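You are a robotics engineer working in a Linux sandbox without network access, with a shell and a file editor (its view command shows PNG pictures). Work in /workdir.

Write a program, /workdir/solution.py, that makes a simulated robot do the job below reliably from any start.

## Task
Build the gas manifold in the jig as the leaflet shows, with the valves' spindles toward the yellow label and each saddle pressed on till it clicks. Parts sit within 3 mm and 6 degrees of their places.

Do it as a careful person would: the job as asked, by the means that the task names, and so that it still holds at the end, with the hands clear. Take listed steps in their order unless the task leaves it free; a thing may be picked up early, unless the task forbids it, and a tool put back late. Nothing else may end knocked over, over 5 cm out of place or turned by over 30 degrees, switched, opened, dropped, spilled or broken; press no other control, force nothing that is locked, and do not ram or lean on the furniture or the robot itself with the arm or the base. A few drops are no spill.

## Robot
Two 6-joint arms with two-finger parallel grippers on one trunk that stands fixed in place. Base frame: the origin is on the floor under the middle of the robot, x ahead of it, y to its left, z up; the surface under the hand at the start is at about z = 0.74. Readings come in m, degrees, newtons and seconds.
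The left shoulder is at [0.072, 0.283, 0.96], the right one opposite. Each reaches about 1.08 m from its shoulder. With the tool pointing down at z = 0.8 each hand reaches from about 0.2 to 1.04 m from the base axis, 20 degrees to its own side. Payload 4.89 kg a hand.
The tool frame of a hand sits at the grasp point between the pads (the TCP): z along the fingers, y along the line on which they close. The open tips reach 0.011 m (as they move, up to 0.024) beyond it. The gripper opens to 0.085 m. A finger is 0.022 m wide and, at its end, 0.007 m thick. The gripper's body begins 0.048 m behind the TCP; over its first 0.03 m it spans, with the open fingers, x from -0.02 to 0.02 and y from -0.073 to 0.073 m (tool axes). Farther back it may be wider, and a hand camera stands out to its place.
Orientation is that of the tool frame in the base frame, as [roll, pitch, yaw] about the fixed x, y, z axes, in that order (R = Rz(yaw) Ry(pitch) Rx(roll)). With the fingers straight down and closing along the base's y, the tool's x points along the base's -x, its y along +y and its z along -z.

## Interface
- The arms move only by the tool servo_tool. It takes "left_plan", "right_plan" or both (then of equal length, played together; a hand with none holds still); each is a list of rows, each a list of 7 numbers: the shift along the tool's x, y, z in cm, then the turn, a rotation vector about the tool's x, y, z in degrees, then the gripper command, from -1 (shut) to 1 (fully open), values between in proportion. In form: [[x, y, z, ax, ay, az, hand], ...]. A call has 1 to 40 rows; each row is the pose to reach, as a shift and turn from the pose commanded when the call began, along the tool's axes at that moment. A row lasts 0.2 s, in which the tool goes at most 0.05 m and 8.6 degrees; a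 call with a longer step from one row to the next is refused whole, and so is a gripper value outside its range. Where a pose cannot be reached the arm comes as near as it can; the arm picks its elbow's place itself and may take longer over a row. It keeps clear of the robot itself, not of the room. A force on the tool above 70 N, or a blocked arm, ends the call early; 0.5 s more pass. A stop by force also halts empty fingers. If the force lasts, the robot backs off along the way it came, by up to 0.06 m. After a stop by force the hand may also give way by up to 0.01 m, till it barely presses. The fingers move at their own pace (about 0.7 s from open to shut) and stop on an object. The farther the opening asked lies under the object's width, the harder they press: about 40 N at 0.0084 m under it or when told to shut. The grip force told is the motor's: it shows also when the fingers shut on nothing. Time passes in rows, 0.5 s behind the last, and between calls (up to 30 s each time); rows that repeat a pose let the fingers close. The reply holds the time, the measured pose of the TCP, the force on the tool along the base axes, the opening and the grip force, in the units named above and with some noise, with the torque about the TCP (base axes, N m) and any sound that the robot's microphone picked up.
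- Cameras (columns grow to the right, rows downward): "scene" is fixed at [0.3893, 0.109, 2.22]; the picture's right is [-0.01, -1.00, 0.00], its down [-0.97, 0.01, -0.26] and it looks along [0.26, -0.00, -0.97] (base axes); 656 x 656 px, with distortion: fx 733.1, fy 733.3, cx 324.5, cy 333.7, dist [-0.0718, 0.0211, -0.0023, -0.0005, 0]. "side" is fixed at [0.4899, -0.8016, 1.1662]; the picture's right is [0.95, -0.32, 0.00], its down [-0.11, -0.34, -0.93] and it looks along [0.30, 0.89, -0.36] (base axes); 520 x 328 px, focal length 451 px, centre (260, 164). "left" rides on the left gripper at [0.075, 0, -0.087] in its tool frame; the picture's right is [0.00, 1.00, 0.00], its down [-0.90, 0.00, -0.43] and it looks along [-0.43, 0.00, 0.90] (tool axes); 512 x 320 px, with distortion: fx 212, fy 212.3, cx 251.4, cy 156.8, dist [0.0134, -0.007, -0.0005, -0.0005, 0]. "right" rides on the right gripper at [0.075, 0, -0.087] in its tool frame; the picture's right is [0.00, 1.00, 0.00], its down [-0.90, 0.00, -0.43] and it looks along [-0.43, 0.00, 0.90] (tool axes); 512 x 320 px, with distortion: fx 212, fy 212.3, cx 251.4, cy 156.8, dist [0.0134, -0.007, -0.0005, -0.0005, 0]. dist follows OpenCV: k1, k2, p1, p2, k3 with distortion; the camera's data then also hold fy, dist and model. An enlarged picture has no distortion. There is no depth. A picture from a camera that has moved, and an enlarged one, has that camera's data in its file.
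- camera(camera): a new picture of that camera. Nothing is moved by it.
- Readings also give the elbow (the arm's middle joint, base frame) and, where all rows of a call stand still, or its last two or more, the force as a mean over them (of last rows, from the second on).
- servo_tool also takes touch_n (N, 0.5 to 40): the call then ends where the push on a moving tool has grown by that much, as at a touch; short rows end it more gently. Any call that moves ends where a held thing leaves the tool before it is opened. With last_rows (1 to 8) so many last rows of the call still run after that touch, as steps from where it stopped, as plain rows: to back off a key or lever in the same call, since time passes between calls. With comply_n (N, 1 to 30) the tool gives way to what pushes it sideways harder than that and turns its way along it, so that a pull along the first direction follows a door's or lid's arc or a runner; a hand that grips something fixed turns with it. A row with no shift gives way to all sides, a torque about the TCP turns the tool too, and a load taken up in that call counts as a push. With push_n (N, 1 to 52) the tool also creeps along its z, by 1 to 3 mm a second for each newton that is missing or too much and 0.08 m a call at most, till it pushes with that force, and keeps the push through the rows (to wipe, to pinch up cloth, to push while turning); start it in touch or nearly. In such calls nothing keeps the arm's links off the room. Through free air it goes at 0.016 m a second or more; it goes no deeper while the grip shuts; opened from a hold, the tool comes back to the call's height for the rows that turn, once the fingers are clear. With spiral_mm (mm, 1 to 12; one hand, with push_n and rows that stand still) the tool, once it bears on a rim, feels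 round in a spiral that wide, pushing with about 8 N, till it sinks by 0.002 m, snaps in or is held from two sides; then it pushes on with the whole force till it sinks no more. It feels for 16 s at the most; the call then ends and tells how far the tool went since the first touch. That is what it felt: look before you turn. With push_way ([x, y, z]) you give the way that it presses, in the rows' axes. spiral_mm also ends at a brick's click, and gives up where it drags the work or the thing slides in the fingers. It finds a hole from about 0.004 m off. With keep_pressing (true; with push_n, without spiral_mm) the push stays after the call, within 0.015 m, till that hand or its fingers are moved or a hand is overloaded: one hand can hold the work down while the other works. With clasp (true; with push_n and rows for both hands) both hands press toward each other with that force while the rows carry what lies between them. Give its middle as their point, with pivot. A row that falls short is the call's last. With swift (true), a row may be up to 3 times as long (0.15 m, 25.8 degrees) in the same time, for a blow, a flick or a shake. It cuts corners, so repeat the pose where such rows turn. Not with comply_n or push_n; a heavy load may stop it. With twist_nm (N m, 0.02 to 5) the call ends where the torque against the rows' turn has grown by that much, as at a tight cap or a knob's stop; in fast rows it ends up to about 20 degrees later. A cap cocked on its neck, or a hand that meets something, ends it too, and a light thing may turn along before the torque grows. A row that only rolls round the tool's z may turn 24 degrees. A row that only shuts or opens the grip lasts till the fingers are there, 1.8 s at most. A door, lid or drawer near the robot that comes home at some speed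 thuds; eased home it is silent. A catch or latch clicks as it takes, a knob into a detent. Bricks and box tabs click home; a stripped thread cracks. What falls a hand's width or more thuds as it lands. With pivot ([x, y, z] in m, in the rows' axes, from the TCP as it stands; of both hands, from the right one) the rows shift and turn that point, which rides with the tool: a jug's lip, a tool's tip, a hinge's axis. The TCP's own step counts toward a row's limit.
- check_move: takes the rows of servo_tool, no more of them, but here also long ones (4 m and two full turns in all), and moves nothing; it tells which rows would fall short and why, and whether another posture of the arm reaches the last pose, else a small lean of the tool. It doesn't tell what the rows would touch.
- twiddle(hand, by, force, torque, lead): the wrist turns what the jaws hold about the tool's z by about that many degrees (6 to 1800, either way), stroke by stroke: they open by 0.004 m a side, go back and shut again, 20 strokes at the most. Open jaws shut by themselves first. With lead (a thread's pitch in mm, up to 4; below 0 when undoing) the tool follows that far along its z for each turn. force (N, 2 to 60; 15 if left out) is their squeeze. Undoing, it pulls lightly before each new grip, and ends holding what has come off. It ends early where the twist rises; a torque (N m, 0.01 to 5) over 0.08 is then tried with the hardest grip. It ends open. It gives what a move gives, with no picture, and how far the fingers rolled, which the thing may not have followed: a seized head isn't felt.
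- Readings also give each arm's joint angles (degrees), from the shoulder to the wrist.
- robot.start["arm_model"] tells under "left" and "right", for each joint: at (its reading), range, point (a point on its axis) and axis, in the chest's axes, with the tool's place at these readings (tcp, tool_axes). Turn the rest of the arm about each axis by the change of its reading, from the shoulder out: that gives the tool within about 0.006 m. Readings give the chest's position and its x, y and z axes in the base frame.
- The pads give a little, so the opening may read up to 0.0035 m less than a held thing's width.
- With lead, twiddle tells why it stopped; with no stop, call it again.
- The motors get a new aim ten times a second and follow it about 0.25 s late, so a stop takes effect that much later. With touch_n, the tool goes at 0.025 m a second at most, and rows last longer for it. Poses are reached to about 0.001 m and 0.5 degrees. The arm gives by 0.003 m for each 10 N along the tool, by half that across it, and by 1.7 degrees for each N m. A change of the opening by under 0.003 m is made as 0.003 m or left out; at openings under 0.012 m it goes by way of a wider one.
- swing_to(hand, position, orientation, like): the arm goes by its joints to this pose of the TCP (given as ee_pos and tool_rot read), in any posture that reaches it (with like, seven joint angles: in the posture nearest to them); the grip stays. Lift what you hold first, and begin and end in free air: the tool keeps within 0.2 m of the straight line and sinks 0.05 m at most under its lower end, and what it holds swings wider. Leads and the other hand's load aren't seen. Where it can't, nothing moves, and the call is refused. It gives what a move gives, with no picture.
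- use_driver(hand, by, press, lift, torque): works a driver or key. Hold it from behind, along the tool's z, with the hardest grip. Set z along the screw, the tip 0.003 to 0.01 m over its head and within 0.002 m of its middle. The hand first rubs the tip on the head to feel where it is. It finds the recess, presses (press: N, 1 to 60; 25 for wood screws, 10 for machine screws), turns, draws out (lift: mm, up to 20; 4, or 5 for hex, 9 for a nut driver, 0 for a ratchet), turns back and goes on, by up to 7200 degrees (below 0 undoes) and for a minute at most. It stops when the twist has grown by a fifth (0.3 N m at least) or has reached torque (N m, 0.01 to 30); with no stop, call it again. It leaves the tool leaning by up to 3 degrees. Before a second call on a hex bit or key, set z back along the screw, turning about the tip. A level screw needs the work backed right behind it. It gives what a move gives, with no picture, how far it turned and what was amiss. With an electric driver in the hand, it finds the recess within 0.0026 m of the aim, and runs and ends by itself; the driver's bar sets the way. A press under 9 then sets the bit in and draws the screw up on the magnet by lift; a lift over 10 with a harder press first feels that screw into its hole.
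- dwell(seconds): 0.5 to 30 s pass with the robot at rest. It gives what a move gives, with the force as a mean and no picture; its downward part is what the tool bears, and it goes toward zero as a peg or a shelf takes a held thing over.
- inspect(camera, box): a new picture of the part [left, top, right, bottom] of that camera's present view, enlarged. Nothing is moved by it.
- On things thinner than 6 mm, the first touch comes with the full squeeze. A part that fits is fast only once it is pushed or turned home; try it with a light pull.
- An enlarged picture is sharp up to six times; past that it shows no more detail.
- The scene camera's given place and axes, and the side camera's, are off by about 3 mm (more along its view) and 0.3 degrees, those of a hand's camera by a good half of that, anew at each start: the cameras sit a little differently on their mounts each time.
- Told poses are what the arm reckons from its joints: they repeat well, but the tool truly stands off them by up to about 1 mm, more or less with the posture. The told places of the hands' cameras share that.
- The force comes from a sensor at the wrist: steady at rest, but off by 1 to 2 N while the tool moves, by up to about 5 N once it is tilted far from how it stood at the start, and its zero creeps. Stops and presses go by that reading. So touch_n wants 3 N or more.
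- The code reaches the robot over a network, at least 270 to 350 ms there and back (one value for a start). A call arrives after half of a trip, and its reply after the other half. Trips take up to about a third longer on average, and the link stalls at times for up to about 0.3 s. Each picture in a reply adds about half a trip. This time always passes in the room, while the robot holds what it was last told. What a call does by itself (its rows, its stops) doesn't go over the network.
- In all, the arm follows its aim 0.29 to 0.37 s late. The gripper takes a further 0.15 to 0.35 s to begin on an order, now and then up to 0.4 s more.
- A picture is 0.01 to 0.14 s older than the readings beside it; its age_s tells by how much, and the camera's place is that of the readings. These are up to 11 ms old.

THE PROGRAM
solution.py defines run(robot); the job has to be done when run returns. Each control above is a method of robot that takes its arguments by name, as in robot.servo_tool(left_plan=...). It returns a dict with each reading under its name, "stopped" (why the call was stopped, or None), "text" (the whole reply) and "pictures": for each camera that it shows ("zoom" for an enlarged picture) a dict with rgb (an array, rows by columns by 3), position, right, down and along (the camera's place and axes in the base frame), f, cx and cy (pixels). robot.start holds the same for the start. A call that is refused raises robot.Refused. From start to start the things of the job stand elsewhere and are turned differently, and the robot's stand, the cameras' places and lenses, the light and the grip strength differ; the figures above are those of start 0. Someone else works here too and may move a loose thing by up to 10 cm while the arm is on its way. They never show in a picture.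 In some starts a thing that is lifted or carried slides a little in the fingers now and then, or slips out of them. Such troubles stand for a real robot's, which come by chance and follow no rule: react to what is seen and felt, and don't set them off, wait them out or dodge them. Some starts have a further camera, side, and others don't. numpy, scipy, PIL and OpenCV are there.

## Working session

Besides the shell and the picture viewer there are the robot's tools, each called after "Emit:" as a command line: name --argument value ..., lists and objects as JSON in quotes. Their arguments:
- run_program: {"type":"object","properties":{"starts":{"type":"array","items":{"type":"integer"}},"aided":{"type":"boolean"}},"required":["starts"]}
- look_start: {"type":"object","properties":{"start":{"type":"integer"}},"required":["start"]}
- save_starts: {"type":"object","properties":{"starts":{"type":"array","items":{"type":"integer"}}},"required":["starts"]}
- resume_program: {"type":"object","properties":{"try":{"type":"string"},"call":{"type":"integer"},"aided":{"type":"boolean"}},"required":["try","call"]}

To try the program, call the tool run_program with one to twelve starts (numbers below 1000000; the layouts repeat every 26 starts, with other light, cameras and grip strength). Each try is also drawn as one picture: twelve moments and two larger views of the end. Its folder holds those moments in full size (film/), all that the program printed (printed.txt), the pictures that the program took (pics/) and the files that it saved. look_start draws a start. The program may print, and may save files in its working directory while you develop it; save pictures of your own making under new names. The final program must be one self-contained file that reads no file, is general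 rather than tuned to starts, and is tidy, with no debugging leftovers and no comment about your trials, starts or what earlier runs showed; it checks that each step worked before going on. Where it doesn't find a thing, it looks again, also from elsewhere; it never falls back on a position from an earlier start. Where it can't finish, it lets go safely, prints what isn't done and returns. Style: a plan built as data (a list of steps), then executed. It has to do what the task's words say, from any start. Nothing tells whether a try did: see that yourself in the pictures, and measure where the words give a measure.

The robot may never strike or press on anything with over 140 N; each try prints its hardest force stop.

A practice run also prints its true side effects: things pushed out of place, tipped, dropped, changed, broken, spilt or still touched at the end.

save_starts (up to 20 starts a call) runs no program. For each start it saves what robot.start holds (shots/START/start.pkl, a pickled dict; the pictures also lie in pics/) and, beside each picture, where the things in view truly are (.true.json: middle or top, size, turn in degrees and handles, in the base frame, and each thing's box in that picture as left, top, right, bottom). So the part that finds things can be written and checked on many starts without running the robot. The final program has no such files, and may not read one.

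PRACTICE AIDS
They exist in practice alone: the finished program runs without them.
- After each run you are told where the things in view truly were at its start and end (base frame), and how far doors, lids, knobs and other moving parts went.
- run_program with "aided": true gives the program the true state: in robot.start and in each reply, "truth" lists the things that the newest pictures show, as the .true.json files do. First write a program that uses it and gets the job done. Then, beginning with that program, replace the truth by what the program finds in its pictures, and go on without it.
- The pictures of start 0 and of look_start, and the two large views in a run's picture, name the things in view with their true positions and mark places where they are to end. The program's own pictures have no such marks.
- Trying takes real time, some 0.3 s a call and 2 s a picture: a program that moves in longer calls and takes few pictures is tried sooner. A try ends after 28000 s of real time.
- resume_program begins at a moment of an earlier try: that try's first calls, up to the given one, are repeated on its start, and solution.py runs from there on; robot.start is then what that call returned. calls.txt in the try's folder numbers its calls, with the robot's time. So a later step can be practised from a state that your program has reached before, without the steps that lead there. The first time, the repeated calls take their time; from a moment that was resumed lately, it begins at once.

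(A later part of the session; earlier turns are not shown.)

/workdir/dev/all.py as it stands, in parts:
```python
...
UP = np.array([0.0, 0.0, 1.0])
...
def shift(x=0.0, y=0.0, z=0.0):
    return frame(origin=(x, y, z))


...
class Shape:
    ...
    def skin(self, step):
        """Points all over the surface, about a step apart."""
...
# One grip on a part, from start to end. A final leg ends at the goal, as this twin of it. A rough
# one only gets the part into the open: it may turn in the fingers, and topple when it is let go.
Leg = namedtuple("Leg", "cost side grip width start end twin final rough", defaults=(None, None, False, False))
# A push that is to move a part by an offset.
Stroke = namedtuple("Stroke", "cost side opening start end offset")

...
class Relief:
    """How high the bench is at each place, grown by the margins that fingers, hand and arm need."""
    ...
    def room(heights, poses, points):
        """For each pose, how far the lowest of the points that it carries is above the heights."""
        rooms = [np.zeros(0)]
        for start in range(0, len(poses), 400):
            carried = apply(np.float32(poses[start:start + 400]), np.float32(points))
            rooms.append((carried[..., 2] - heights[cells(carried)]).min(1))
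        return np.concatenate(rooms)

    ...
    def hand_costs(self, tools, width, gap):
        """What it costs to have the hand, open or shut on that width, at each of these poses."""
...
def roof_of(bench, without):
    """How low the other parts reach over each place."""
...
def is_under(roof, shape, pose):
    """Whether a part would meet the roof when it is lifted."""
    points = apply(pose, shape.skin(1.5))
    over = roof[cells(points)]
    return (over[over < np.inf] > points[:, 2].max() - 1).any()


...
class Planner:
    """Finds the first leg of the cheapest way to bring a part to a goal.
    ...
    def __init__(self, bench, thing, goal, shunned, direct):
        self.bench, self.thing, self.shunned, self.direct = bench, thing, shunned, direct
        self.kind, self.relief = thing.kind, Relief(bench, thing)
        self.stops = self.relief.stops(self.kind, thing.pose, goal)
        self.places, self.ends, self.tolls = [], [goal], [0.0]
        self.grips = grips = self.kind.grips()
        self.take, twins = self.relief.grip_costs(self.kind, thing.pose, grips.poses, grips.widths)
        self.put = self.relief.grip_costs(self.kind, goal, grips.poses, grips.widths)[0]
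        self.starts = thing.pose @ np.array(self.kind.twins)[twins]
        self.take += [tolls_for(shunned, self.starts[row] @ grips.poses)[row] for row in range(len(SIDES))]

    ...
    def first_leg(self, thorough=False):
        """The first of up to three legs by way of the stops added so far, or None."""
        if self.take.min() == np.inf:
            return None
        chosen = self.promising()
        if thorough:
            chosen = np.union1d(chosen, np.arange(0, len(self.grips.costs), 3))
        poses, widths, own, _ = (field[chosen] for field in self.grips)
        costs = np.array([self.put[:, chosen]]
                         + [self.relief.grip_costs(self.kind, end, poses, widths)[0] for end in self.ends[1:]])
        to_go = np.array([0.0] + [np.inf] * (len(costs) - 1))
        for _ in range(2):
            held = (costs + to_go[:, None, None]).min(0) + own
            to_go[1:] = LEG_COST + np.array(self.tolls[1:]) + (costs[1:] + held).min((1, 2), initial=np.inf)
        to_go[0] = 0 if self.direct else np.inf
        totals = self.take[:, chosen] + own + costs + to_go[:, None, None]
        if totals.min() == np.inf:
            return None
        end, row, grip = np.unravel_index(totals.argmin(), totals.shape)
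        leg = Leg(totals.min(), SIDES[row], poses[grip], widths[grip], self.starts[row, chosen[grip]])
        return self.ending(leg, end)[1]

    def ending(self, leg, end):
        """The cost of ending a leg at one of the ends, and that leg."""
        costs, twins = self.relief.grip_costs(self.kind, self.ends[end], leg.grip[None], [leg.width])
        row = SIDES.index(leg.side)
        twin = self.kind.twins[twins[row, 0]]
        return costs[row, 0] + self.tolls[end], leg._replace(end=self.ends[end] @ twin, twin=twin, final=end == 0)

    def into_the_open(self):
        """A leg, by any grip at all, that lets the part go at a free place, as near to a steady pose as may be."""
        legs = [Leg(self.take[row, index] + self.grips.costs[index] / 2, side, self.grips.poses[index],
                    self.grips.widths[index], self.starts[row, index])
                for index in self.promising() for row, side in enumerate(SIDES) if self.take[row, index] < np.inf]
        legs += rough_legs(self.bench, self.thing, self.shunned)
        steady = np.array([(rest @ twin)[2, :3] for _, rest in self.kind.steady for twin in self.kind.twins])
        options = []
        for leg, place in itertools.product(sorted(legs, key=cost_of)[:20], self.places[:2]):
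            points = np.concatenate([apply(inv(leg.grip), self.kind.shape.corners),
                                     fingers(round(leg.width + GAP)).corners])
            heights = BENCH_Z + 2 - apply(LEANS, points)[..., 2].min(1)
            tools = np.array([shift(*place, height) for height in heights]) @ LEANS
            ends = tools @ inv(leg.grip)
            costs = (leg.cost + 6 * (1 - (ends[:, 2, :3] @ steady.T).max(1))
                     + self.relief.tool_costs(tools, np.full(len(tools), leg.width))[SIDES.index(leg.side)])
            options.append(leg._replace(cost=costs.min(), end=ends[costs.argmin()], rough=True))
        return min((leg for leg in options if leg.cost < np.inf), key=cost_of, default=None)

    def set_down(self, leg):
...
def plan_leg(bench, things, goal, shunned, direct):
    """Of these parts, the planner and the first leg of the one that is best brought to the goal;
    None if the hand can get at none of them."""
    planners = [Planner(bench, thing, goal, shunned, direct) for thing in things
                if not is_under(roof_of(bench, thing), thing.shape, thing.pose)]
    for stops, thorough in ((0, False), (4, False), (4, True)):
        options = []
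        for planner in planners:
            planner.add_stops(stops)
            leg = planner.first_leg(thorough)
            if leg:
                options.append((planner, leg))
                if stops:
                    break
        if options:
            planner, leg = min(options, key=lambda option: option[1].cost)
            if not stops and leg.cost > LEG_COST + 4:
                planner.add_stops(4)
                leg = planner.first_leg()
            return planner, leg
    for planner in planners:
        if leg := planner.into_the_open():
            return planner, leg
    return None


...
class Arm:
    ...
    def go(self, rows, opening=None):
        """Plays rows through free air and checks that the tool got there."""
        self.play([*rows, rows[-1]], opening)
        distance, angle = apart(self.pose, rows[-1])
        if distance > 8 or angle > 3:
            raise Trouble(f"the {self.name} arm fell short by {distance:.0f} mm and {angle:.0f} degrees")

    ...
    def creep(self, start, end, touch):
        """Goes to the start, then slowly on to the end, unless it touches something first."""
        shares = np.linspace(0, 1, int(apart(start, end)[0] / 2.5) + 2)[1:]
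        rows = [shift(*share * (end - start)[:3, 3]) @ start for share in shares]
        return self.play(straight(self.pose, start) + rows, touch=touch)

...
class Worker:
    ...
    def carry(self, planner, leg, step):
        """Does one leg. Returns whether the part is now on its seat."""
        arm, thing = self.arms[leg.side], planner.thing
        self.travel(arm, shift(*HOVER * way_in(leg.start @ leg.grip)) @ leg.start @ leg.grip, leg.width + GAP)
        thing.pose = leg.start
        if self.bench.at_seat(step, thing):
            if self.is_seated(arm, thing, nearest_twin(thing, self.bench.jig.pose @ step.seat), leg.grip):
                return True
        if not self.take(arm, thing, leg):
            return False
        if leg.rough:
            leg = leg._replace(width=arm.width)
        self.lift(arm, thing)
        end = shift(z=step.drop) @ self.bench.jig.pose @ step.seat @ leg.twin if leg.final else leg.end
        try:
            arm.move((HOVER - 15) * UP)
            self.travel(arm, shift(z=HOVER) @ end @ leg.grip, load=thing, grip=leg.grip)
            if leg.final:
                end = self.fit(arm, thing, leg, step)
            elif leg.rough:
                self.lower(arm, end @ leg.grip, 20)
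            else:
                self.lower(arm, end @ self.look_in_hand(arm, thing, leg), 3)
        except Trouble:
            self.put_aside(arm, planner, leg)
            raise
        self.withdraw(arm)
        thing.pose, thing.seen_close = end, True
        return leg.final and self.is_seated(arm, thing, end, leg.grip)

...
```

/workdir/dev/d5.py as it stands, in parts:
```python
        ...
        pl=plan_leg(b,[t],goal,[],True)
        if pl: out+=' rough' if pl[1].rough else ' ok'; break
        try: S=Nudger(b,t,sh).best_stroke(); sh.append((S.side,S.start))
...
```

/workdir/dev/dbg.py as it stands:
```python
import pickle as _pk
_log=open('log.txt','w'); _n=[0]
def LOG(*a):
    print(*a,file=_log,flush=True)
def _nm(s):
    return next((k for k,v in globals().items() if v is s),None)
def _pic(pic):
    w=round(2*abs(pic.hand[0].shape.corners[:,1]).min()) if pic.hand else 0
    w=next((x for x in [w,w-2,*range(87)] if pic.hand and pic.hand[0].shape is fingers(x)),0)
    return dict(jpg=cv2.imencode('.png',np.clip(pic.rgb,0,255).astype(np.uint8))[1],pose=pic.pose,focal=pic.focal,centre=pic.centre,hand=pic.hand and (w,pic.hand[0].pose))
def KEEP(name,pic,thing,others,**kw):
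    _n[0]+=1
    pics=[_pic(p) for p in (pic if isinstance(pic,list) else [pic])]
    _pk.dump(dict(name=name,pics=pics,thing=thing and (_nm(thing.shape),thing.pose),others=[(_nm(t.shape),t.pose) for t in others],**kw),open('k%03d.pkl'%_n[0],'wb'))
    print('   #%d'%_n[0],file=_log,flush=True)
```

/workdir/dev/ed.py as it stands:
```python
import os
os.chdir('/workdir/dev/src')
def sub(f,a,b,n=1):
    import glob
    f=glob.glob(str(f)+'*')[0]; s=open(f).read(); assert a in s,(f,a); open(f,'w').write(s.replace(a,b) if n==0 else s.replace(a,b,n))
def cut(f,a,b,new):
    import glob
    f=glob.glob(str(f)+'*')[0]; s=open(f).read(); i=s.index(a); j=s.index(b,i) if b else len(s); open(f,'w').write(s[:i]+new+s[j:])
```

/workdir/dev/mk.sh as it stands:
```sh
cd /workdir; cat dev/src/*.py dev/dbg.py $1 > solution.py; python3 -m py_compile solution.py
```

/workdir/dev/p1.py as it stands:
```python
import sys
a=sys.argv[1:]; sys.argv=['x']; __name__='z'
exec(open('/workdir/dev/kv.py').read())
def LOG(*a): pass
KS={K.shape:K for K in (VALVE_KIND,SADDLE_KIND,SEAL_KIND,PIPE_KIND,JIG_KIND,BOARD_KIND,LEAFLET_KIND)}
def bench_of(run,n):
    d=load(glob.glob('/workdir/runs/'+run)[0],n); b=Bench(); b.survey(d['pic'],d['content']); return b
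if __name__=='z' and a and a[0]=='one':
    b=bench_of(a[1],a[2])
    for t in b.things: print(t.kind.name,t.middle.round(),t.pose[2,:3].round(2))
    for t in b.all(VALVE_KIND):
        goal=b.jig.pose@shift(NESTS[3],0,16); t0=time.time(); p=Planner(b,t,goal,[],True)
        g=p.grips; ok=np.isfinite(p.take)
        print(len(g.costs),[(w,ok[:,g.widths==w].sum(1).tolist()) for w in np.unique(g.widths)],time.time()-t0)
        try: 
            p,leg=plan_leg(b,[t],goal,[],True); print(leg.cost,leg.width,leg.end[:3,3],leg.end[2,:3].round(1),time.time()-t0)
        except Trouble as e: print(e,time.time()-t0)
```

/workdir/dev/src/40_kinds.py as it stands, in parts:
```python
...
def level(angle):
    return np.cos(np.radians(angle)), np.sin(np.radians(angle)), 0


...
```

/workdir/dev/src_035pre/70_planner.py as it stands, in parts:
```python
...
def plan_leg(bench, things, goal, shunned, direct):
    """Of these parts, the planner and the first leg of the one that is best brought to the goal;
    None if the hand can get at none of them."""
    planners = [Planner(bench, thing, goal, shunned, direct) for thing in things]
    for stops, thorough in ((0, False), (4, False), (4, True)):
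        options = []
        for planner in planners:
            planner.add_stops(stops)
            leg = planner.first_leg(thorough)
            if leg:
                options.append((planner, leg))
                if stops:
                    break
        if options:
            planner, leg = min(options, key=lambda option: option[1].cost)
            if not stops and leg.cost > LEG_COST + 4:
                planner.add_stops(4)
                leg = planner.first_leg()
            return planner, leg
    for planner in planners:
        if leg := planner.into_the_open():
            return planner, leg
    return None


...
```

```bash
cd /workdir; cat dev/src/10_geometry.py dev/src/20_shapes.py
```

```text
"""Builds the gas manifold: four valves, four seals, the pipe and four saddles.

Things are found by matching their shapes to pictures, moved by legs that a small
planner picks (with a stop on the bench where one grip won't do), and looked at again
before they count as done. Lengths are in mm and angles in degrees; a pose is a 4 x 4
matrix in the base frame.
"""
import itertools
from collections import Counter, namedtuple
from contextlib import suppress
from functools import lru_cache

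import cv2
import numpy as np
from scipy.ndimage import gaussian_filter1d, map_coordinates
from scipy.spatial import ConvexHull
from scipy.spatial.transform import Rotation

BENCH_Z = 740.0
BENCH_AREA = np.array([[540.0, -640.0], [1260.0, 760.0]])
UP = np.array([0.0, 0.0, 1.0])


class Trouble(Exception):
    """A step didn't go as planned; the bench has to be looked at again."""


# ---------------------------------------------------------------- geometry

inv = np.linalg.inv


def unit(v):
    v = np.asarray(v, float)
    return v / (np.linalg.norm(v, axis=-1, keepdims=True) + 1e-12)


def frame(axes=np.eye(3), origin=(0, 0, 0)):
    pose = np.eye(4)
    pose[:3, :3], pose[:3, 3] = axes, origin
    return pose


def shift(x=0.0, y=0.0, z=0.0):
    return frame(origin=(x, y, z))


def turn(x=0.0, y=0.0, z=0.0):
    return frame(Rotation.from_rotvec([x, y, z], degrees=True).as_matrix())


def turned_about(pose, point, rotation):
    """The pose, turned by a rotation vector about a point in the base frame."""
    return shift(*point) @ turn(*rotation) @ shift(*-point) @ pose


def rotation_of(pose):
    return Rotation.from_matrix(pose[:3, :3]).as_rotvec(degrees=True)


def apply(pose, points):
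    """Points carried by one pose, or by each of a stack of poses."""
    moved = points @ np.swapaxes(pose[..., :3, :3], -1, -2)
    return moved + (pose[:3, 3] if pose.ndim == 2 else pose[:, None, :3, 3])


def apart(a, b, point=np.zeros(3)):
    """Distance (at a point that both carry) and angle between two poses."""
    return (np.linalg.norm(apply(a, point) - apply(b, point)),
            np.linalg.norm(rotation_of(inv(a) @ b)))


def ramp(value, zero, one):
    return np.clip((value - zero) / (one - zero), 0, 1)


def disc(radius):
    return cv2.getStructuringElement(cv2.MORPH_ELLIPSE, (2 * int(radius) + 1,) * 2)


# ---------------------------------------------------------------- shapes

GREEN, GOLD, RED, BLUE, DARK, PALE = range(6)
NO_COLOUR = -1
Solid = namedtuple("Solid", "quads normals edges edge_normals colours")


def loft(colour, loops, ring=False):
    """A solid whose skin runs through loops of points; a ring joins its last to its first."""
    loops = np.asarray(loops, float)
    if ring:
        loops = np.concatenate([loops, loops[:1]])
    else:
        caps = loops[[0, -1]].mean(1, keepdims=True).repeat(loops.shape[1], 1)
        loops = np.concatenate([caps[:1], loops, caps[1:]])
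    for loops in (loops, loops[:, ::-1]):
        beside = np.roll(loops, -1, 1)
        quads = np.stack([loops[:-1], beside[:-1], beside[1:], loops[1:]], 2)
        normals = np.cross(quads[:, :, 2] - quads[:, :, 0], quads[:, :, 3] - quads[:, :, 1])
        if (normals * quads[:, :, 0]).sum() > 0:
            break
    normals = unit(normals)
    edges = np.concatenate([quads[:, :, [0, 1]], quads[:, :, [0, 3]]])
    pairs = np.concatenate([np.stack([normals, np.roll(normals, 1, k)], 2) for k in (0, 1)])
    return Solid(quads.reshape(-1, 4, 3), normals.reshape(-1, 3), edges.reshape(-1, 2, 3),
                 pairs.reshape(-1, 2, 3), np.full(normals.size // 3, colour))


def section(axis, at, outline):
    """A flat outline, set across an axis (0, 1 or 2) at a place along it."""
    return np.insert(np.asarray(outline, float), axis, at, axis=1)


def rect(a, b, centre=(0, 0)):
    return np.array([(-a, -b), (a, -b), (a, b), (-a, b)]) + centre


def circle(radius, centre=(0, 0), sides=20):
    angles = np.arange(sides) * 2 * np.pi / sides
    return radius * np.stack([np.cos(angles), np.sin(angles)], 1) + centre


def prism(colour, axis, span, outline):
    return loft(colour, [section(axis, at, outline) for at in span])


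def lathe(colour, axis, profile, centre=(0, 0), sides=20, ring=False):
    return loft(colour, [section(axis, at, circle(r, centre, sides)) for at, r in profile], ring)


def channel(colour, x, half_width, walls):
    """A U along x. Each wall is an (outer, inner) pair of (y, z) points, from a tip inward."""
    half = np.array(walls, float)
    return loft(colour, [[(x - half_width, *outer), (x + half_width, *outer),
                          (x + half_width, *inner), (x - half_width, *inner)]
                         for outer, inner in np.concatenate([half, half[::-1] * [-1, 1]])])


class Shape:
    """A rigid thing made of coloured solids."""

    def __init__(self, *solids):
        self.quads, self.normals, self.edges, self.edge_normals, self.colours = (
            np.concatenate(field) for field in zip(*solids))
        self.creased = (self.edge_normals[:, 0] * self.edge_normals[:, 1]).sum(1) < 0.85
        self.lengths = np.linalg.norm(self.edges[:, 1] - self.edges[:, 0], axis=1)
        self.corners = np.unique(self.quads.reshape(-1, 3), axis=0)
        self.middle = (self.corners.min(0) + self.corners.max(0)) / 2
        self.radius = np.linalg.norm(self.corners - self.middle, axis=1).max()

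    @lru_cache(None)
    def skin(self, step):
        """Points all over the surface, about a step apart."""
        points = []
        for a, b, c, d in self.quads:
            sides = np.linalg.norm([[b - a, c - d], [d - a, c - b]], axis=2).max(1)
            u, v = (np.linspace(0, 1, int(side / step) + 2)[:, None] for side in sides)
            near, far = a + u * (b - a), d + u * (c - d)
            points.append((near + v[:, None] * (far - near)).reshape(-1, 3))
        points = np.concatenate(points)
        points = points[np.argsort(-np.linalg.norm(points - self.middle, axis=1))]
        return points[np.unique(np.round(points / step * 1.2), axis=0, return_index=True)[1]]

    def cast(self, eye, rays):
        """For rays from the eye: the multiple of each that hits the shape, and the colour hit."""
        depth = ((self.quads[:, 0] - eye) * self.normals).sum(1)
        front = depth < 0
        quads = self.quads[front] - eye
        inside = True
        for k in range(4):
            inside = inside & (rays @ np.cross(quads[:, k - 1], quads[:, k]).T <= 0)
        reach = np.where(inside, depth[front] / np.minimum(rays @ self.normals[front].T, -1e-9), np.inf)
        nearest = reach.min(1)
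        return nearest, np.where(nearest < np.inf, self.colours[front][reach.argmin(1)], NO_COLOUR)

    def outline(self, eye, step):
        """Points, a step apart, and directions on the edges that may show from the eye."""
        front = np.einsum("ekj,ej->ek", self.edge_normals, eye - self.edges[:, 0]) > 0
        shown = np.flatnonzero((front[:, 0] != front[:, 1]) | (front[:, 0] & self.creased))
        ends = np.cumsum(self.lengths[shown])
        marks = np.arange(step / 2, ends[-1], step)
        index = np.searchsorted(ends, marks)
        edges = self.edges[shown[index]]
        ways = unit(edges[:, 1] - edges[:, 0])
        return edges[:, 1] - ways * (ends[index] - marks)[:, None], ways


NESTS = (-112.5, -37.5, 37.5, 112.5)
POST_TOP = 44
PIPE_SEAT = shift(z=POST_TOP)
PEGS = (-63, -21, 21, 63)
BOTH = (-1, 1)


def bevelled(a, b, bevel):
    return [(-a, bevel - b), (bevel - a, -b), (a - bevel, -b), (a, bevel - b),
            (a, b - bevel), (a - bevel, b), (bevel - a, b), (-a, b - bevel)]


def bent_tube(colour, radius, line):
    """A tube along a line of (x, z) points."""
    line = np.array([(x, 0, z) for x, z in line], float)
    across = np.cross(unit(np.gradient(line, axis=0)), [0, 1, 0])
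    return loft(colour, [[point + a * side + [0, b, 0] for a, b in circle(radius)]
                         for point, side in zip(line, across)])


# The jig's x runs toward the pipe's inlet and its y away from the label. Each part is
# described as it sits in the jig, with z = 0 under it.
LABEL = prism(GOLD, 2, (8.2, 8.4), rect(55, 5, (0, -33)))
JIG = Shape(
    prism(DARK, 2, (0, 8.2), rect(204.6, 40.5)),
    LABEL,
    prism(PALE, 1, (-12, 12), [(-180.8, 8.2), (-190.9, 8.2), (-190.9, 67.8), (-184.8, 67.8), (-180.8, 62.8)]),
    *(channel(PALE, 160 * side, 9, [((28, 59.1), (24.6, 59.1)), ((28, 53.2), (20.65, 53.2)),
                                    ((28, 8.2), (20.65, POST_TOP))]) for side in BOTH),
    *(loft(BLUE, [section(2, z, rect(19.7 - inset, 21.65 - inset, (x, 0)))
                  for z, inset in ((8.2, 0), (24, 0), (24, 3.55), (19.85, 6.1), (16, 6.1))])
      for x in NESTS))
BOARD = Shape(
    loft(PALE, [section(2, z, rect(84 - inset, 28 - inset)) for z, inset in ((0, 0), (6, 0), (8, 2))]),
    *(lathe(PALE, 2, [(8, 6), (20, 6)], (x, 0)) for x in PEGS))
LEAFLET = Shape(prism(PALE, 0, (-211, 211), [(0, 0), (153, 266), (155, 265), (2, 0)]),
                prism(PALE, 2, (0, 2), rect(211, 95, (0, 97))))
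VALVE = Shape(
    loft(PALE, [section(2, z, bevelled(13 - inset, 14.7 - inset, 1.01 - inset))
                for z, inset in ((0, 1), (1, 0), (19, 0), (20, 1))]),
    prism(PALE, 0, (-11, 11), [(-10, 20), (10, 20), (10, 24.45), (8.3, 26), (-8.3, 26), (-10, 24.45)]),
    *(prism(PALE, 1, (9.5 * b, 13.5 * b),
            np.array([(8.6, 20), (12.5, 20), (12.5, 26), (10.95, 26), (8.6, 22.3)]) * [a, 1])
      for a in BOTH for b in BOTH),
    lathe(GOLD, 2, [(26, 4.03), (33.5, 4.03), (36, 2.9)]),
    lathe(DARK, 2, [(35.9, 2), (36.05, 2)]),
    lathe(PALE, 1, [(-14.7, 5.3), (-20.7, 5.3)], (0, 14)),
    lathe(GOLD, 1, [(-20.7, 3.2), (-45.7, 3.2)], (0, 14)),
    lathe(GOLD, 1, [(14.7, 4.83), (23.6, 4.83)], (0, 14), sides=6))
SEAL = Shape(lathe(RED, 2, [(0, 4.4), (0, 7.78), (5, 7.78), (5, 4.4)], sides=24, ring=True))
PIPE = Shape(
    lathe(DARK, 0, [(-179.7, 8.95), (-171, 8.95)], (0, 11.1)),
    bent_tube(DARK, 8.12, [(-171, 11.1), (160, 11.1), (168, 11.3), (176, 14), (187, 23), (199, 39), (210, 46),
                           (220, 46), (231, 42.5), (242, 37), (252, 35)]),
    lathe(PALE, 0, [(252, 10), (269.6, 10)], (0, 35)),
    *(lathe(PALE, 0, [(x + 10.3 * side, 8.2), (x + 11.6 * side, 8.2)], (0, 11.1)) for x in NESTS for side in BOTH),
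    *(prism(PALE, 2, (0, 2.2), rect(6.6, 19.55, (160 * side, 0))) for side in BOTH))
SADDLE = Shape(
    channel(GOLD, 0, 8, [((13.03, 0), (11.9, 0)), ((12.98, 2.5), (10.5, 2.5)), ((12.63, 21.9), (10.58, 21.9)),
                         ((12.03, 26), (9.3, 23.33)), ((6, 30.7), (4.65, 28.55))]),
    *(prism(DARK, 1, (12.7 * side, 13.05 * side), rect(4, 2.25, (0, 5.65))) for side in BOTH))


def tip_depth(opening):
    """How far the finger tips reach beyond the tool's origin."""
    return np.sqrt(57.5 ** 2 - (opening / 2 - 5.7) ** 2) - 33


def finger_solids(opening, sections):
    """Both fingers' share of (z, half width, inner y, outer y) sections, y counted from the pads."""
    return [loft(DARK, [section(2, z, rect(half, (outer - inner) / 2, (0, side * (opening + inner + outer) / 2)))
                        for z, half, inner, outer in sections]) for side in BOTH]


def pads(opening):
    """The rubber pads, and the strip of their backing that the hand's camera sees."""
    tip = tip_depth(opening)
    corner = circle(4, (7, tip - 4), 16)[:5]
    rubber = [(11, tip - 37.5), *corner, *corner[::-1] * [-1, 1], (-11, tip - 37.5)]
    backing = [*rubber[:5], (7.4, tip - 37.5)]
    return Shape(*(prism(DARK, 1, side * (opening / 2 + np.array(span)), outline)
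                   for side in BOTH for span, outline in (((0, 1.4), rubber), ((1.4, 6.7), backing))))


@lru_cache(None)
def fingers(opening):
    tip = tip_depth(opening)
    return Shape(*finger_solids(opening, [(tip, 8.7, 0, 7), (tip - 2.3, 11, 0, 7), (tip - 37.5, 11, 0, 7)]),
                 *finger_solids(opening, [(tip - 5, 8, 7, 12), (tip - 27, 8, 7, 14), (tip - 34, 15, 3, 18),
                                          (tip - 46, 19, 1, 28)]))


@lru_cache(None)
def hand_body(opening):
    half = opening / 2
    return Shape(
        *finger_solids(opening, [(tip_depth(opening) - 46, 20, 1, 28), (-52, 20, 3 - 0.6 * half, 46.5 - 0.37 * half)]),
        loft(DARK, [section(2, z, rect(20, y)) for z, y in ((-52, 46.5 + 0.63 * half), (-78, 61 + 0.28 * half))]),
        lathe(DARK, 2, [(-72, 30), (-90, 39), (-200, 42)], sides=12),
        prism(DARK, 2, (-115, -82), rect(28, 15, (67, 0))),
        prism(DARK, 2, (-115, -72), rect(13, 15, (-44, 0))))
```

```bash
cd /workdir; cp -r dev/src dev/src_036post; cat > /tmp/e.py <<'EOF'
exec(open('/workdir/dev/ed.py').read())
sub(70,'''# one only gets the part into the open: it may turn in the fingers, and topple when it is let go.
Leg = namedtuple("Leg", "cost side grip width start end twin final rough", defaults=(None, None, False, False))''',
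'''# one only gets the part into the open: it may turn in the fingers, and topple when it is let go.
# aside: the offset by which the part is first drawn from under an overhang.
Leg = namedtuple("Leg", "cost side grip width start end twin final rough aside",
                 defaults=(None, None, False, False, None))''')
sub(70,'''        self.kind, self.relief = thing.kind, Relief(bench, thing)
''','''        self.kind, self.relief, self.roof = thing.kind, Relief(bench, thing), roof_of(bench, thing)
''')
sub(70,'''        return self.ending(leg, end)[1]

''','''        return self.drawn_out(self.ending(leg, end)[1])

    def drawn_out(self, leg):
        """The leg with the shortest level way to where nothing is over the part; None if there is none."""
        shape, ways = self.kind.shape, np.array([level(heading) for heading in range(0, 360, 15)])
        if not is_under(self.roof, shape, leg.start):
            return leg
        ground = Relief(self.bench, self.thing, parts=False).tight
        for length in range(4, 41, 4):
            poses = np.array([shift(*length * way + 2 * UP) @ leg.start for way in ways]).reshape(-1, 4, 4)
            free = ((self.relief.hand_costs(poses @ leg.grip, leg.width, 0) < np.inf)
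                    & (self.relief.room(ground, poses, shape.skin(1.5)) > 0))
            ways = ways[free]
            for way, pose in zip(ways, poses[free]):
                if not is_under(self.roof, shape, shift(*-2 * way) @ pose):
                    return leg._replace(aside=length * way)
        return None

''')
sub(70,'''        return min((leg for leg in options if leg.cost < np.inf), key=cost_of, default=None)
''','''        options = sorted((leg for leg in options if leg.cost < np.inf), key=cost_of)
        return next(filter(None, map(self.drawn_out, options)), None)
''')
sub(70,'''    planners = [Planner(bench, thing, goal, shunned, direct) for thing in things
                if not is_under(roof_of(bench, thing), thing.shape, thing.pose)]
''','''    planners = [Planner(bench, thing, goal, shunned, direct) for thing in things]
''')
sub(70,'''                leg = planner.first_leg()
            return''','''                leg = planner.first_leg() or leg
            return''')
sub(90,'''            leg = leg._replace(width=arm.width)
''','''            leg = leg._replace(width=arm.width)
        if leg.aside is not None:
            arm.creep(shift(z=2) @ arm.pose, shift(*leg.aside + 2 * UP) @ arm.pose, 6)
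''')
EOF
python3 /tmp/e.py; sh dev/mk.sh; sed -i "s/out+=' rough' if pl\[1\].rough else ' ok'; break/out+=(' rough' if pl[1].rough else ' ok')+('' if pl[1].aside is None else ' aside %s'%(pl[1].aside@J[:3,:3]).round()); break/" dev/d5.py; (timeout 550 python3 dev/d5.py 035_start106 > /tmp/a.txt 2>&1 & timeout 550 python3 dev/d5.py 035_start89 > /tmp/b.txt 2>&1; wait); cat /tmp/a.txt /tmp/b.txt
```

```text
[826. 102. 740.]
(-111, -36)  ok aside [ -6. -23.   0.] 3s
(-112, -45)  ok aside [ -4. -15.   0.] 2s
(-37, -31)  ok aside [ -0. -28.   0.] 2s
(37, 30)  ok aside [ 0.  8. -0.] 1s
(139.5, -11.6)  o30 [ -0. -48.] z[ 0.   0.3 -1. ] ok 16s
(142, 5)  o30 [ 0. 48.] z[ 0. -0. -1.] ok 12s
(143, 20)  o30 [ 0. 48.] z[ 0. -0. -1.] ok 15s
(-141, 0)  o55 [ 0. 48.] z[ 0. -0. -1.] ok 13s
(-140, -15)  o55 [ -0. -48.] z[ 0. -0. -1.] ok 13s
(-143, 18)  o55 [ 0. 48.] z[ 0. -0. -1.] ok 14s
(-44, -32)  o55 [ 8. -0.] z[ 0. -0. -1.] ok aside [ -0. -28.   0.] 25s
(-37, -31)  ok aside [ -0. -28.   0.] 1s
(30, -36)  o0 [ 8. -0.] z[ 0. -0. -1.] ok aside [ -0. -24.   0.] 29s
(135, 39)  ok 1s
(112, 31)  rough aside [ 0.  8. -0.] 6s
(37, 30)  ok aside [ 0.  8. -0.] 1s
(-177, 22)  STUCK 10s
(178, 0)  rough 6s
(160, -37)  ok 1s
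(-160, 37)  ok 1s
(0, 0)  ok 1s
(-11, 10)  ok 1s
[879.  47. 740.]
(-111, -36)  ok aside [ -6. -23.   0.] 3s
(-112, -45)  ok aside [ -4. -15.   0.] 1s
(-37, -31)  ok aside [  0. -28.   0.] 1s
(37, 30)  ok aside [-0.  8. -0.] 1s
(139.5, -11.6)  o55 [  0. -48.] z[-0. -0. -1.] ok 15s
(142, 5)  o30 [  0. -24.] z[-0. -0. -1.] o30 [  0. -48.] z[-0.   0.3 -1. ] ok 29s
(143, 20)  o55 [-0. 48.] z[-0. -0. -1.] ok 14s
(-141, 0)  o55 [-0. 48.] z[-0. -0. -1.] ok 13s
(-140, -15)  o55 [-0. 24.] z[ 0.  -0.3 -1. ] o55 [  0. -16.] z[-0.   0.3 -1. ] o55 [-0.  8.] z[-0.   0.3 -1. ] 34s
(-143, 18)  STUCK 11s
(-44, -32)  o80 [ 8. -2.] z[-0. -0. -1.] ok aside [  0. -24.   0.] 22s
(-37, -31)  ok aside [  0. -28.   0.] 1s
(30, -36)  o0 [8. 0.] z[ 0.3  0.  -1. ] ok aside [  0. -24.   0.] 26s
(135, 39)  o80 [46. 13.] z[-0.2 -0.1 -1. ] rough 29s
(112, 31)  o80 [-48.  -0.] z[ 0.5  0.  -0.9] ok 14s
(37, 30)  ok aside [-0.  8. -0.] 1s
(-177, 22)  STUCK 9s
(178, 0)  rough 5s
(160, -37)  ok 1s
(-160, 37)  o80 [-46.  12.] z[ 0.3 -0.1 -1. ] ok 15s
(0, 0)  ok 1s
(-11, 10)  ok 1s
```

Emit:
run_program --starts '[111,112,113,114,115,130,131,132]'

```text
start 111: the program ran to its end; ended at 847 s after 354 calls; force stops 0; side effects: none; picture: runs/037_start111/film.png
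truly, at the start (base frame, m): short manifold pipe middle [0.734, 0.01, 0.769], turned -92.0 degrees; clip-on valve middle [1.036, 0.279, 0.758], turned -19.0 degrees; valve seal middle [0.839, -0.291, 0.762], turned -75.0 degrees; clip-on valve middle [0.97, 0.411, 0.758], turned 14.0 degrees; valve seal middle [0.85, -0.332, 0.762], turned -75.0 degrees; clip-on valve middle [0.922, 0.269, 0.758], turned -112.0 degrees; valve seal middle [0.861, -0.372, 0.762], turned -75.0 degrees; clip-on valve middle [0.91, 0.153, 0.758], turned -64.0 degrees; valve seal middle [0.872, -0.413, 0.762], turned -75.0 degrees; spring saddle middle [0.666, -0.237, 0.748], turned -113.0 degrees; spring saddle middle [0.663, -0.062, 0.748], turned -106.0 degrees; spring saddle middle [0.771, -0.42, 0.748], turned -139.0 degrees; spring saddle middle [0.999, -0.343, 0.748], turned -75.0 degrees; seal board middle [0.855, -0.352, 0.751], turned -75.0 degrees
truly, at the end (base frame, m): short manifold pipe middle [0.83, -0.045, 0.813], turned -90.0 degrees; clip-on valve middle [0.82, -0.113, 0.774], turned -90.0 degrees; valve seal middle [0.831, -0.112, 0.784], turned 155.0 degrees; clip-on valve middle [0.82, 0.037, 0.774], turned -90.0 degrees; valve seal middle [0.83, 0.112, 0.784], turned -21.0 degrees; clip-on valve middle [0.819, 0.112, 0.774], turned -90.0 degrees; valve seal middle [0.831, 0.037, 0.784], turned 143.0 degrees; clip-on valve middle [0.819, -0.037, 0.774], turned -90.0 degrees; valve seal middle [0.831, -0.037, 0.784], turned 152.0 degrees; spring saddle middle [0.831, 0.037, 0.791], turned 90.0 degrees; spring saddle middle [0.83, 0.112, 0.791], turned 90.0 degrees; spring saddle middle [0.831, -0.113, 0.791], turned 90.0 degrees; spring saddle middle [0.83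, -0.037, 0.791], turned -90.0 degrees
valve 2 in its nest: the valve isn't where it was
seal 2 on its spigot: the seal isn't in the fingers as it should be
saddle 4 over its valve: stopped in row 9 (right hand): the held thing left the tool; the commanded pose is now the measured one

start 112: the program ran to its end; ended at 852 s after 371 calls; force stops 0; side effects: none; picture: runs/037_start112/film.png
truly, at the start (base frame, m): short manifold pipe middle [0.709, 0.128, 0.769], turned 80.0 degrees; clip-on valve middle [0.731, 0.512, 0.758], turned 58.0 degrees; valve seal middle [0.78, -0.249, 0.762], turned -54.0 degrees; clip-on valve middle [0.943, 0.311, 0.758], turned 127.0 degrees; valve seal middle [0.805, -0.283, 0.762], turned -54.0 degrees; clip-on valve middle [0.985, 0.418, 0.758], turned 78.0 degrees; valve seal middle [0.829, -0.318, 0.762], turned -54.0 degrees; clip-on valve middle [1.003, 0.531, 0.758], turned -109.0 degrees; valve seal middle [0.854, -0.352, 0.762], turned -54.0 degrees; spring saddle middle [1.052, -0.223, 0.748], turned 125.0 degrees; spring saddle middle [0.674, -0.224, 0.748], turned -121.0 degrees; spring saddle middle [1.064, -0.169, 0.748], turned -16.0 degrees; spring saddle middle [0.795, -0.177, 0.748], turned -50.0 degrees; seal board middle [0.817, -0.301, 0.751], turned -54.0 degrees
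truly, at the end (base frame, m): short manifold pipe middle [0.83, 0.054, 0.813], turned -90.0 degrees; clip-on valve middle [0.82, 0.137, 0.774], turned -90.0 degrees; valve seal middle [0.83, 0.212, 0.784], turned -96.0 degrees; clip-on valve middle [0.82, 0.212, 0.774], turned -90.0 degrees; valve seal middle [0.83, 0.137, 0.784], turned 82.0 degrees; clip-on valve middle [0.82, -0.013, 0.774], turned -90.0 degrees; valve seal middle [0.83, 0.062, 0.784], turned 82.0 degrees; clip-on valve middle [0.819, 0.062, 0.774], turned -90.0 degrees; valve seal middle [0.831, -0.013, 0.784], turned 96.0 degrees; spring saddle middle [0.831, -0.013, 0.791], turned 90.0 degrees; spring saddle middle [0.831, 0.137, 0.791], turned 90.0 degrees; spring saddle middle [0.83, 0.062, 0.791], turned 90.0 degrees; spring saddle middle [0.831, 0.212, 0.791], turned 90.0 degrees

start 113: the program ran to its end; ended at 930 s after 351 calls; force stops 0; side effects: none; picture: runs/037_start113/film.png
truly, at the start (base frame, m): short manifold pipe middle [0.711, -0.002, 0.769], turned -98.0 degrees; clip-on valve middle [0.764, 0.343, 0.758], turned 156.0 degrees; valve seal middle [0.856, -0.259, 0.762], turned -98.0 degrees; clip-on valve middle [0.817, 0.489, 0.758], turned 124.0 degrees; valve seal middle [0.851, -0.301, 0.762], turned -98.0 degrees; clip-on valve middle [0.677, 0.289, 0.758], turned 97.0 degrees; valve seal middle [0.845, -0.342, 0.762], turned -98.0 degrees; clip-on valve middle [0.888, 0.291, 0.758], turned -20.0 degrees; valve seal middle [0.84, -0.384, 0.762], turned -98.0 degrees; spring saddle middle [0.653, -0.326, 0.748], turned -22.0 degrees; spring saddle middle [0.911, -0.2, 0.748], turned 106.0 degrees; spring saddle middle [0.919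, -0.253, 0.748], turned 169.0 degrees; spring saddle middle [0.894, -0.109, 0.748], turned -169.0 degrees; seal board middle [0.848, -0.322, 0.751], turned -98.0 degrees
truly, at the end (base frame, m): short manifold pipe middle [0.83, -0.046, 0.813], turned -90.0 degrees; clip-on valve middle [0.819, 0.112, 0.774], turned -90.0 degrees; valve seal middle [0.83, -0.113, 0.784], turned -80.0 degrees; clip-on valve middle [0.82, -0.037, 0.774], turned -90.0 degrees; valve seal middle [0.83, 0.112, 0.784], turned 35.0 degrees; clip-on valve middle [0.82, -0.113, 0.774], turned -90.0 degrees; valve seal middle [0.831, -0.037, 0.784], turned 101.0 degrees; clip-on valve middle [0.82, 0.037, 0.774], turned -90.0 degrees; valve seal middle [0.83, 0.037, 0.784], turned 65.0 degrees; spring saddle middle [0.83, 0.112, 0.791], turned 90.0 degrees; spring saddle middle [0.831, -0.037, 0.791], turned -90.0 degrees; spring saddle middle [0.831, 0.037, 0.791], turned 91.0 degrees; spring saddle middle [0.831, -0.113, 0.791], turned 90.0 degrees
valve 3 in its nest: stopped in row 2 (left hand): the held thing left the tool; the commanded pose is now the measured one
valve 3 in its nest: the valve isn't where it was
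saddle 3 over its valve: stopped in row 17 (right hand): the held thing left the tool; the commanded pose is now the measured one

start 114: the program ran to its end; ended at 860 s after 330 calls; force stops 0; side effects: none; picture: runs/037_start114/film.png
truly, at the start (base frame, m): short manifold pipe middle [0.681, -0.136, 0.769], turned 78.0 degrees; clip-on valve middle [0.922, 0.538, 0.758], turned -9.0 degrees; valve seal middle [0.93, -0.24, 0.762], turned -118.0 degrees; clip-on valve middle [0.82, 0.368, 0.758], turned 143.0 degrees; valve seal middle [0.91, -0.277, 0.762], turned -118.0 degrees; clip-on valve middle [0.971, 0.257, 0.758], turned 105.0 degrees; valve seal middle [0.891, -0.313, 0.762], turned -118.0 degrees; clip-on valve middle [0.744, 0.197, 0.758], turned 109.0 degrees; valve seal middle [0.871, -0.35, 0.762], turned -118.0 degrees; spring saddle middle [0.923, -0.088, 0.748], turned 9.0 degrees; spring saddle middle [0.818, -0.16, 0.748], turned -98.0 degrees; spring saddle middle [0.798, -0.266, 0.748], turned 152.0 degrees; spring saddle middle [0.946, -0.021, 0.748], turned -133.0 degrees
truly, at the end (base frame, m): short manifold pipe middle [0.83, 0.055, 0.813], turned -90.0 degrees; clip-on valve middle [0.82, 0.137, 0.774], turned -90.0 degrees; valve seal middle [0.831, 0.138, 0.784], turned 49.0 degrees; clip-on valve middle [0.819, 0.212, 0.774], turned -90.0 degrees; valve seal middle [0.83, -0.012, 0.784], turned -99.0 degrees; clip-on valve middle [0.82, -0.013, 0.774], turned -90.0 degrees; valve seal middle [0.831, 0.212, 0.784], turned -128.0 degrees; clip-on valve middle [0.82, 0.062, 0.774], turned -90.0 degrees; valve seal middle [0.831, 0.063, 0.784], turned -85.0 degrees; spring saddle middle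 [0.831, -0.013, 0.791], turned 90.0 degrees; spring saddle middle [0.83, 0.212, 0.791], turned 89.0 degrees; spring saddle middle [0.831, 0.137, 0.791], turned 90.0 degrees; spring saddle middle [0.831, 0.062, 0.791], turned 90.0 degrees

start 115: the program ran to its end; ended at 784 s after 321 calls; force stops 0; side effects: none; picture: runs/037_start115/film.png
truly, at the start (base frame, m): short manifold pipe middle [0.732, 0.078, 0.769], turned 89.0 degrees; clip-on valve middle [1.014, 0.292, 0.758], turned 13.0 degrees; valve seal middle [0.904, -0.255, 0.762], turned -92.0 degrees; clip-on valve middle [1.025, 0.49, 0.758], turned 125.0 degrees; valve seal middle [0.903, -0.297, 0.762], turned -92.0 degrees; clip-on valve middle [0.9, 0.368, 0.758], turned 99.0 degrees; valve seal middle [0.902, -0.339, 0.762], turned -92.0 degrees; clip-on valve middle [0.815, 0.091, 0.758], turned 43.0 degrees; valve seal middle [0.901, -0.381, 0.762], turned -92.0 degrees; spring saddle middle [0.702, -0.418, 0.748], turned -151.0 degrees; spring saddle middle [0.976, -0.413, 0.748], turned 64.0 degrees; spring saddle middle [0.969, -0.03, 0.748], turned -86.0 degrees; spring saddle middle [0.815, -0.314, 0.748], turned -90.0 degrees
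truly, at the end (base frame, m): short manifold pipe middle [0.88, 0.005, 0.813], turned -90.0 degrees; clip-on valve middle [0.869, 0.013, 0.774], turned -90.0 degrees; valve seal middle [0.88, -0.063, 0.784], turned 135.0 degrees; clip-on valve middle [0.869, -0.063, 0.774], turned -90.0 degrees; valve seal middle [0.88, 0.162, 0.784], turned 44.0 degrees; clip-on valve middle [0.87, 0.087, 0.774], turned -90.0 degrees; valve seal middle [0.88, 0.012, 0.784], turned -45.0 degrees; clip-on valve middle [0.869, 0.162, 0.774], turned -90.0 degrees; valve seal middle [0.88, 0.088, 0.784], turned 73.0 degrees; spring saddle middle [0.881, 0.087, 0.791], turned -90.0 degrees; spring saddle middle [0.88, 0.162, 0.791], turned -90.0 degrees; spring saddle middle [0.88, -0.063, 0.791], turned 90.0 degrees; spring saddle middle [0.88, 0.013, 0.791], turned -90.0 degrees

start 130: the program ran to its end; ended at 871 s after 326 calls; force stops 0; side effects: none; picture: runs/037_start130/film.png
truly, at the start (base frame, m): short manifold pipe middle [0.698, 0.062, 0.769], turned 78.0 degrees; clip-on valve middle [1.06, 0.408, 0.758], turned -36.0 degrees; valve seal middle [0.943, -0.229, 0.762], turned -100.0 degrees; clip-on valve middle [0.727, 0.382, 0.758], turned 63.0 degrees; valve seal middle [0.936, -0.271, 0.762], turned -100.0 degrees; clip-on valve middle [0.891, 0.565, 0.758], turned -138.0 degrees; valve seal middle [0.928, -0.312, 0.762], turned -100.0 degrees; clip-on valve middle [0.897, 0.378, 0.758], turned 7.0 degrees; valve seal middle [0.921, -0.353, 0.762], turned -100.0 degrees; spring saddle middle [0.682, -0.208, 0.748], turned 107.0 degrees; spring saddle middle [0.951, 0.029, 0.748], turned 62.0 degrees; spring saddle middle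 [0.92, -0.029, 0.748], turned 4.0 degrees; spring saddle middle [0.935, -0.126, 0.748], turned 115.0 degrees
truly, at the end (base frame, m): short manifold pipe middle [0.83, 0.055, 0.813], turned -90.0 degrees; clip-on valve middle [0.82, -0.013, 0.774], turned -90.0 degrees; valve seal middle [0.831, -0.013, 0.784], turned 142.0 degrees; clip-on valve middle [0.819, 0.138, 0.774], turned -90.0 degrees; valve seal middle [0.83, 0.062, 0.784], turned 137.0 degrees; clip-on valve middle [0.82, 0.213, 0.774], turned -90.0 degrees; valve seal middle [0.83, 0.138, 0.784], turned -112.0 degrees; clip-on valve middle [0.819, 0.062, 0.774], turned -90.0 degrees; valve seal middle [0.83, 0.213, 0.784], turned 55.0 degrees; spring saddle middle [0.831, 0.213, 0.791], turned -90.0 degrees; spring saddle middle [0.83, 0.138, 0.791], turned -90.0 degrees; spring saddle middle [0.831, -0.013, 0.791], turned 90.0 degrees; spring saddle middle [0.83, 0.062, 0.791], turned 90.0 degrees
valve 2 in its nest: the valve isn't where it was

start 131: the program ran to its end; ended at 905 s after 347 calls; force stops 0; side effects: none; picture: runs/037_start131/film.png
truly, at the start (base frame, m): short manifold pipe middle [0.722, -0.045, 0.769], turned -90.0 degrees; clip-on valve middle [1.039, 0.305, 0.758], turned 139.0 degrees; valve seal middle [0.922, -0.248, 0.762], turned -84.0 degrees; clip-on valve middle [0.943, 0.233, 0.758], turned -178.0 degrees; valve seal middle [0.927, -0.29, 0.762], turned -84.0 degrees; clip-on valve middle [0.757, 0.41, 0.758], turned -48.0 degrees; valve seal middle [0.931, -0.332, 0.762], turned -84.0 degrees; clip-on valve middle [0.922, 0.099, 0.758], turned -24.0 degrees; valve seal middle [0.935, -0.374, 0.762], turned -84.0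 degrees; spring saddle middle [0.806, -0.309, 0.748], turned -170.0 degrees; spring saddle middle [1.029, -0.294, 0.748], turned -91.0 degrees; spring saddle middle [0.745, -0.445, 0.748], turned 80.0 degrees; spring saddle middle [0.776, -0.372, 0.748], turned -138.0 degrees; seal board middle [0.929, -0.311, 0.751], turned -84.0 degrees
truly, at the end (base frame, m): short manifold pipe middle [0.831, -0.045, 0.813], turned -90.0 degrees; clip-on valve middle [0.819, -0.112, 0.774], turned -90.0 degrees; valve seal middle [0.829, 0.038, 0.784], turned -53.0 degrees; clip-on valve middle [0.819, 0.038, 0.774], turned -90.0 degrees; valve seal middle [0.831, -0.112, 0.784], turned -54.0 degrees; clip-on valve middle [0.819, 0.113, 0.774], turned -90.0 degrees; valve seal middle [0.83, -0.038, 0.784], turned -80.0 degrees; clip-on valve middle [0.82, -0.038, 0.774], turned -90.0 degrees; valve seal middle [0.83, 0.112, 0.784], turned -52.0 degrees; spring saddle middle [0.83, 0.113, 0.791], turned -90.0 degrees; spring saddle middle [0.831, -0.038, 0.791], turned 90.0 degrees; spring saddle middle [0.83, 0.038, 0.791], turned -90.0 degrees; spring saddle middle [0.83, -0.112, 0.791], turned 90.0 degrees
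valve 1 in its nest: the valve isn't where it was

start 132: the program ran to its end; ended at 1415 s after 559 calls; force stops 0; side effects: none; picture: runs/037_start132/film.png
truly, at the start (base frame, m): short manifold pipe middle [0.689, 0.205, 0.769], turned 97.0 degrees; clip-on valve middle [0.72, 0.542, 0.758], turned -35.0 degrees; valve seal middle [0.932, -0.228, 0.762], turned -72.0 degrees; clip-on valve middle [0.958, 0.327, 0.758], turned -35.0 degrees; valve seal middle [0.946, -0.267, 0.762], turned -72.0 degrees; clip-on valve middle [0.808, 0.448, 0.758], turned 70.0 degrees; valve seal middle [0.959, -0.307, 0.762], turned -72.0 degrees; clip-on valve middle [0.95, 0.22, 0.758], turned 143.0 degrees; valve seal middle [0.972, -0.347, 0.762], turned -72.0 degrees; spring saddle middle [0.822, -0.269, 0.748], turned 119.0 degrees; spring saddle middle [0.747, -0.095, 0.748], turned -47.0 degrees; spring saddle middle [0.736, -0.152, 0.748], turned 101.0 degrees; spring saddle middle [1.0, -0.042, 0.748], turned 17.0 degrees; seal board middle [0.952, -0.287, 0.751], turned -72.0 degrees
truly, at the end (base frame, m): short manifold pipe middle [0.831, 0.054, 0.813], turned -90.0 degrees; clip-on valve middle [0.82, 0.137, 0.774], turned -90.0 degrees; valve seal middle [0.831, 0.137, 0.784], turned -23.0 degrees; clip-on valve middle [0.82, 0.062, 0.774], turned -90.0 degrees; valve seal middle [0.83, 0.063, 0.784], turned -42.0 degrees; clip-on valve middle [0.819, 0.213, 0.774], turned -90.0 degrees; valve seal middle [0.831, -0.013, 0.784], turned 64.0 degrees; clip-on valve middle [0.82, -0.013, 0.774], turned -90.0 degrees; valve seal middle [0.829, 0.213, 0.784], turned -86.0 degrees; spring saddle middle [0.83, 0.213,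 0.791], turned -90.0 degrees; spring saddle middle [0.831, 0.062, 0.791], turned 90.0 degrees; spring saddle middle [0.831, 0.137, 0.791], turned -90.0 degrees; spring saddle middle [0.831, -0.013, 0.791], turned 90.0 degrees
seal 4 on its spigot: the seal isn't in the fingers as it should be
seal 4 on its spigot: the seal isn't where it was
seal 4 on its spigot: the seal isn't where it was
seal 4 on its spigot: the seal isn't in the fingers as it should be
seal 4 on its spigot: the seal isn't in the fingers as it should be
seal 4 on its spigot: the seal isn't in the fingers as it should be
```

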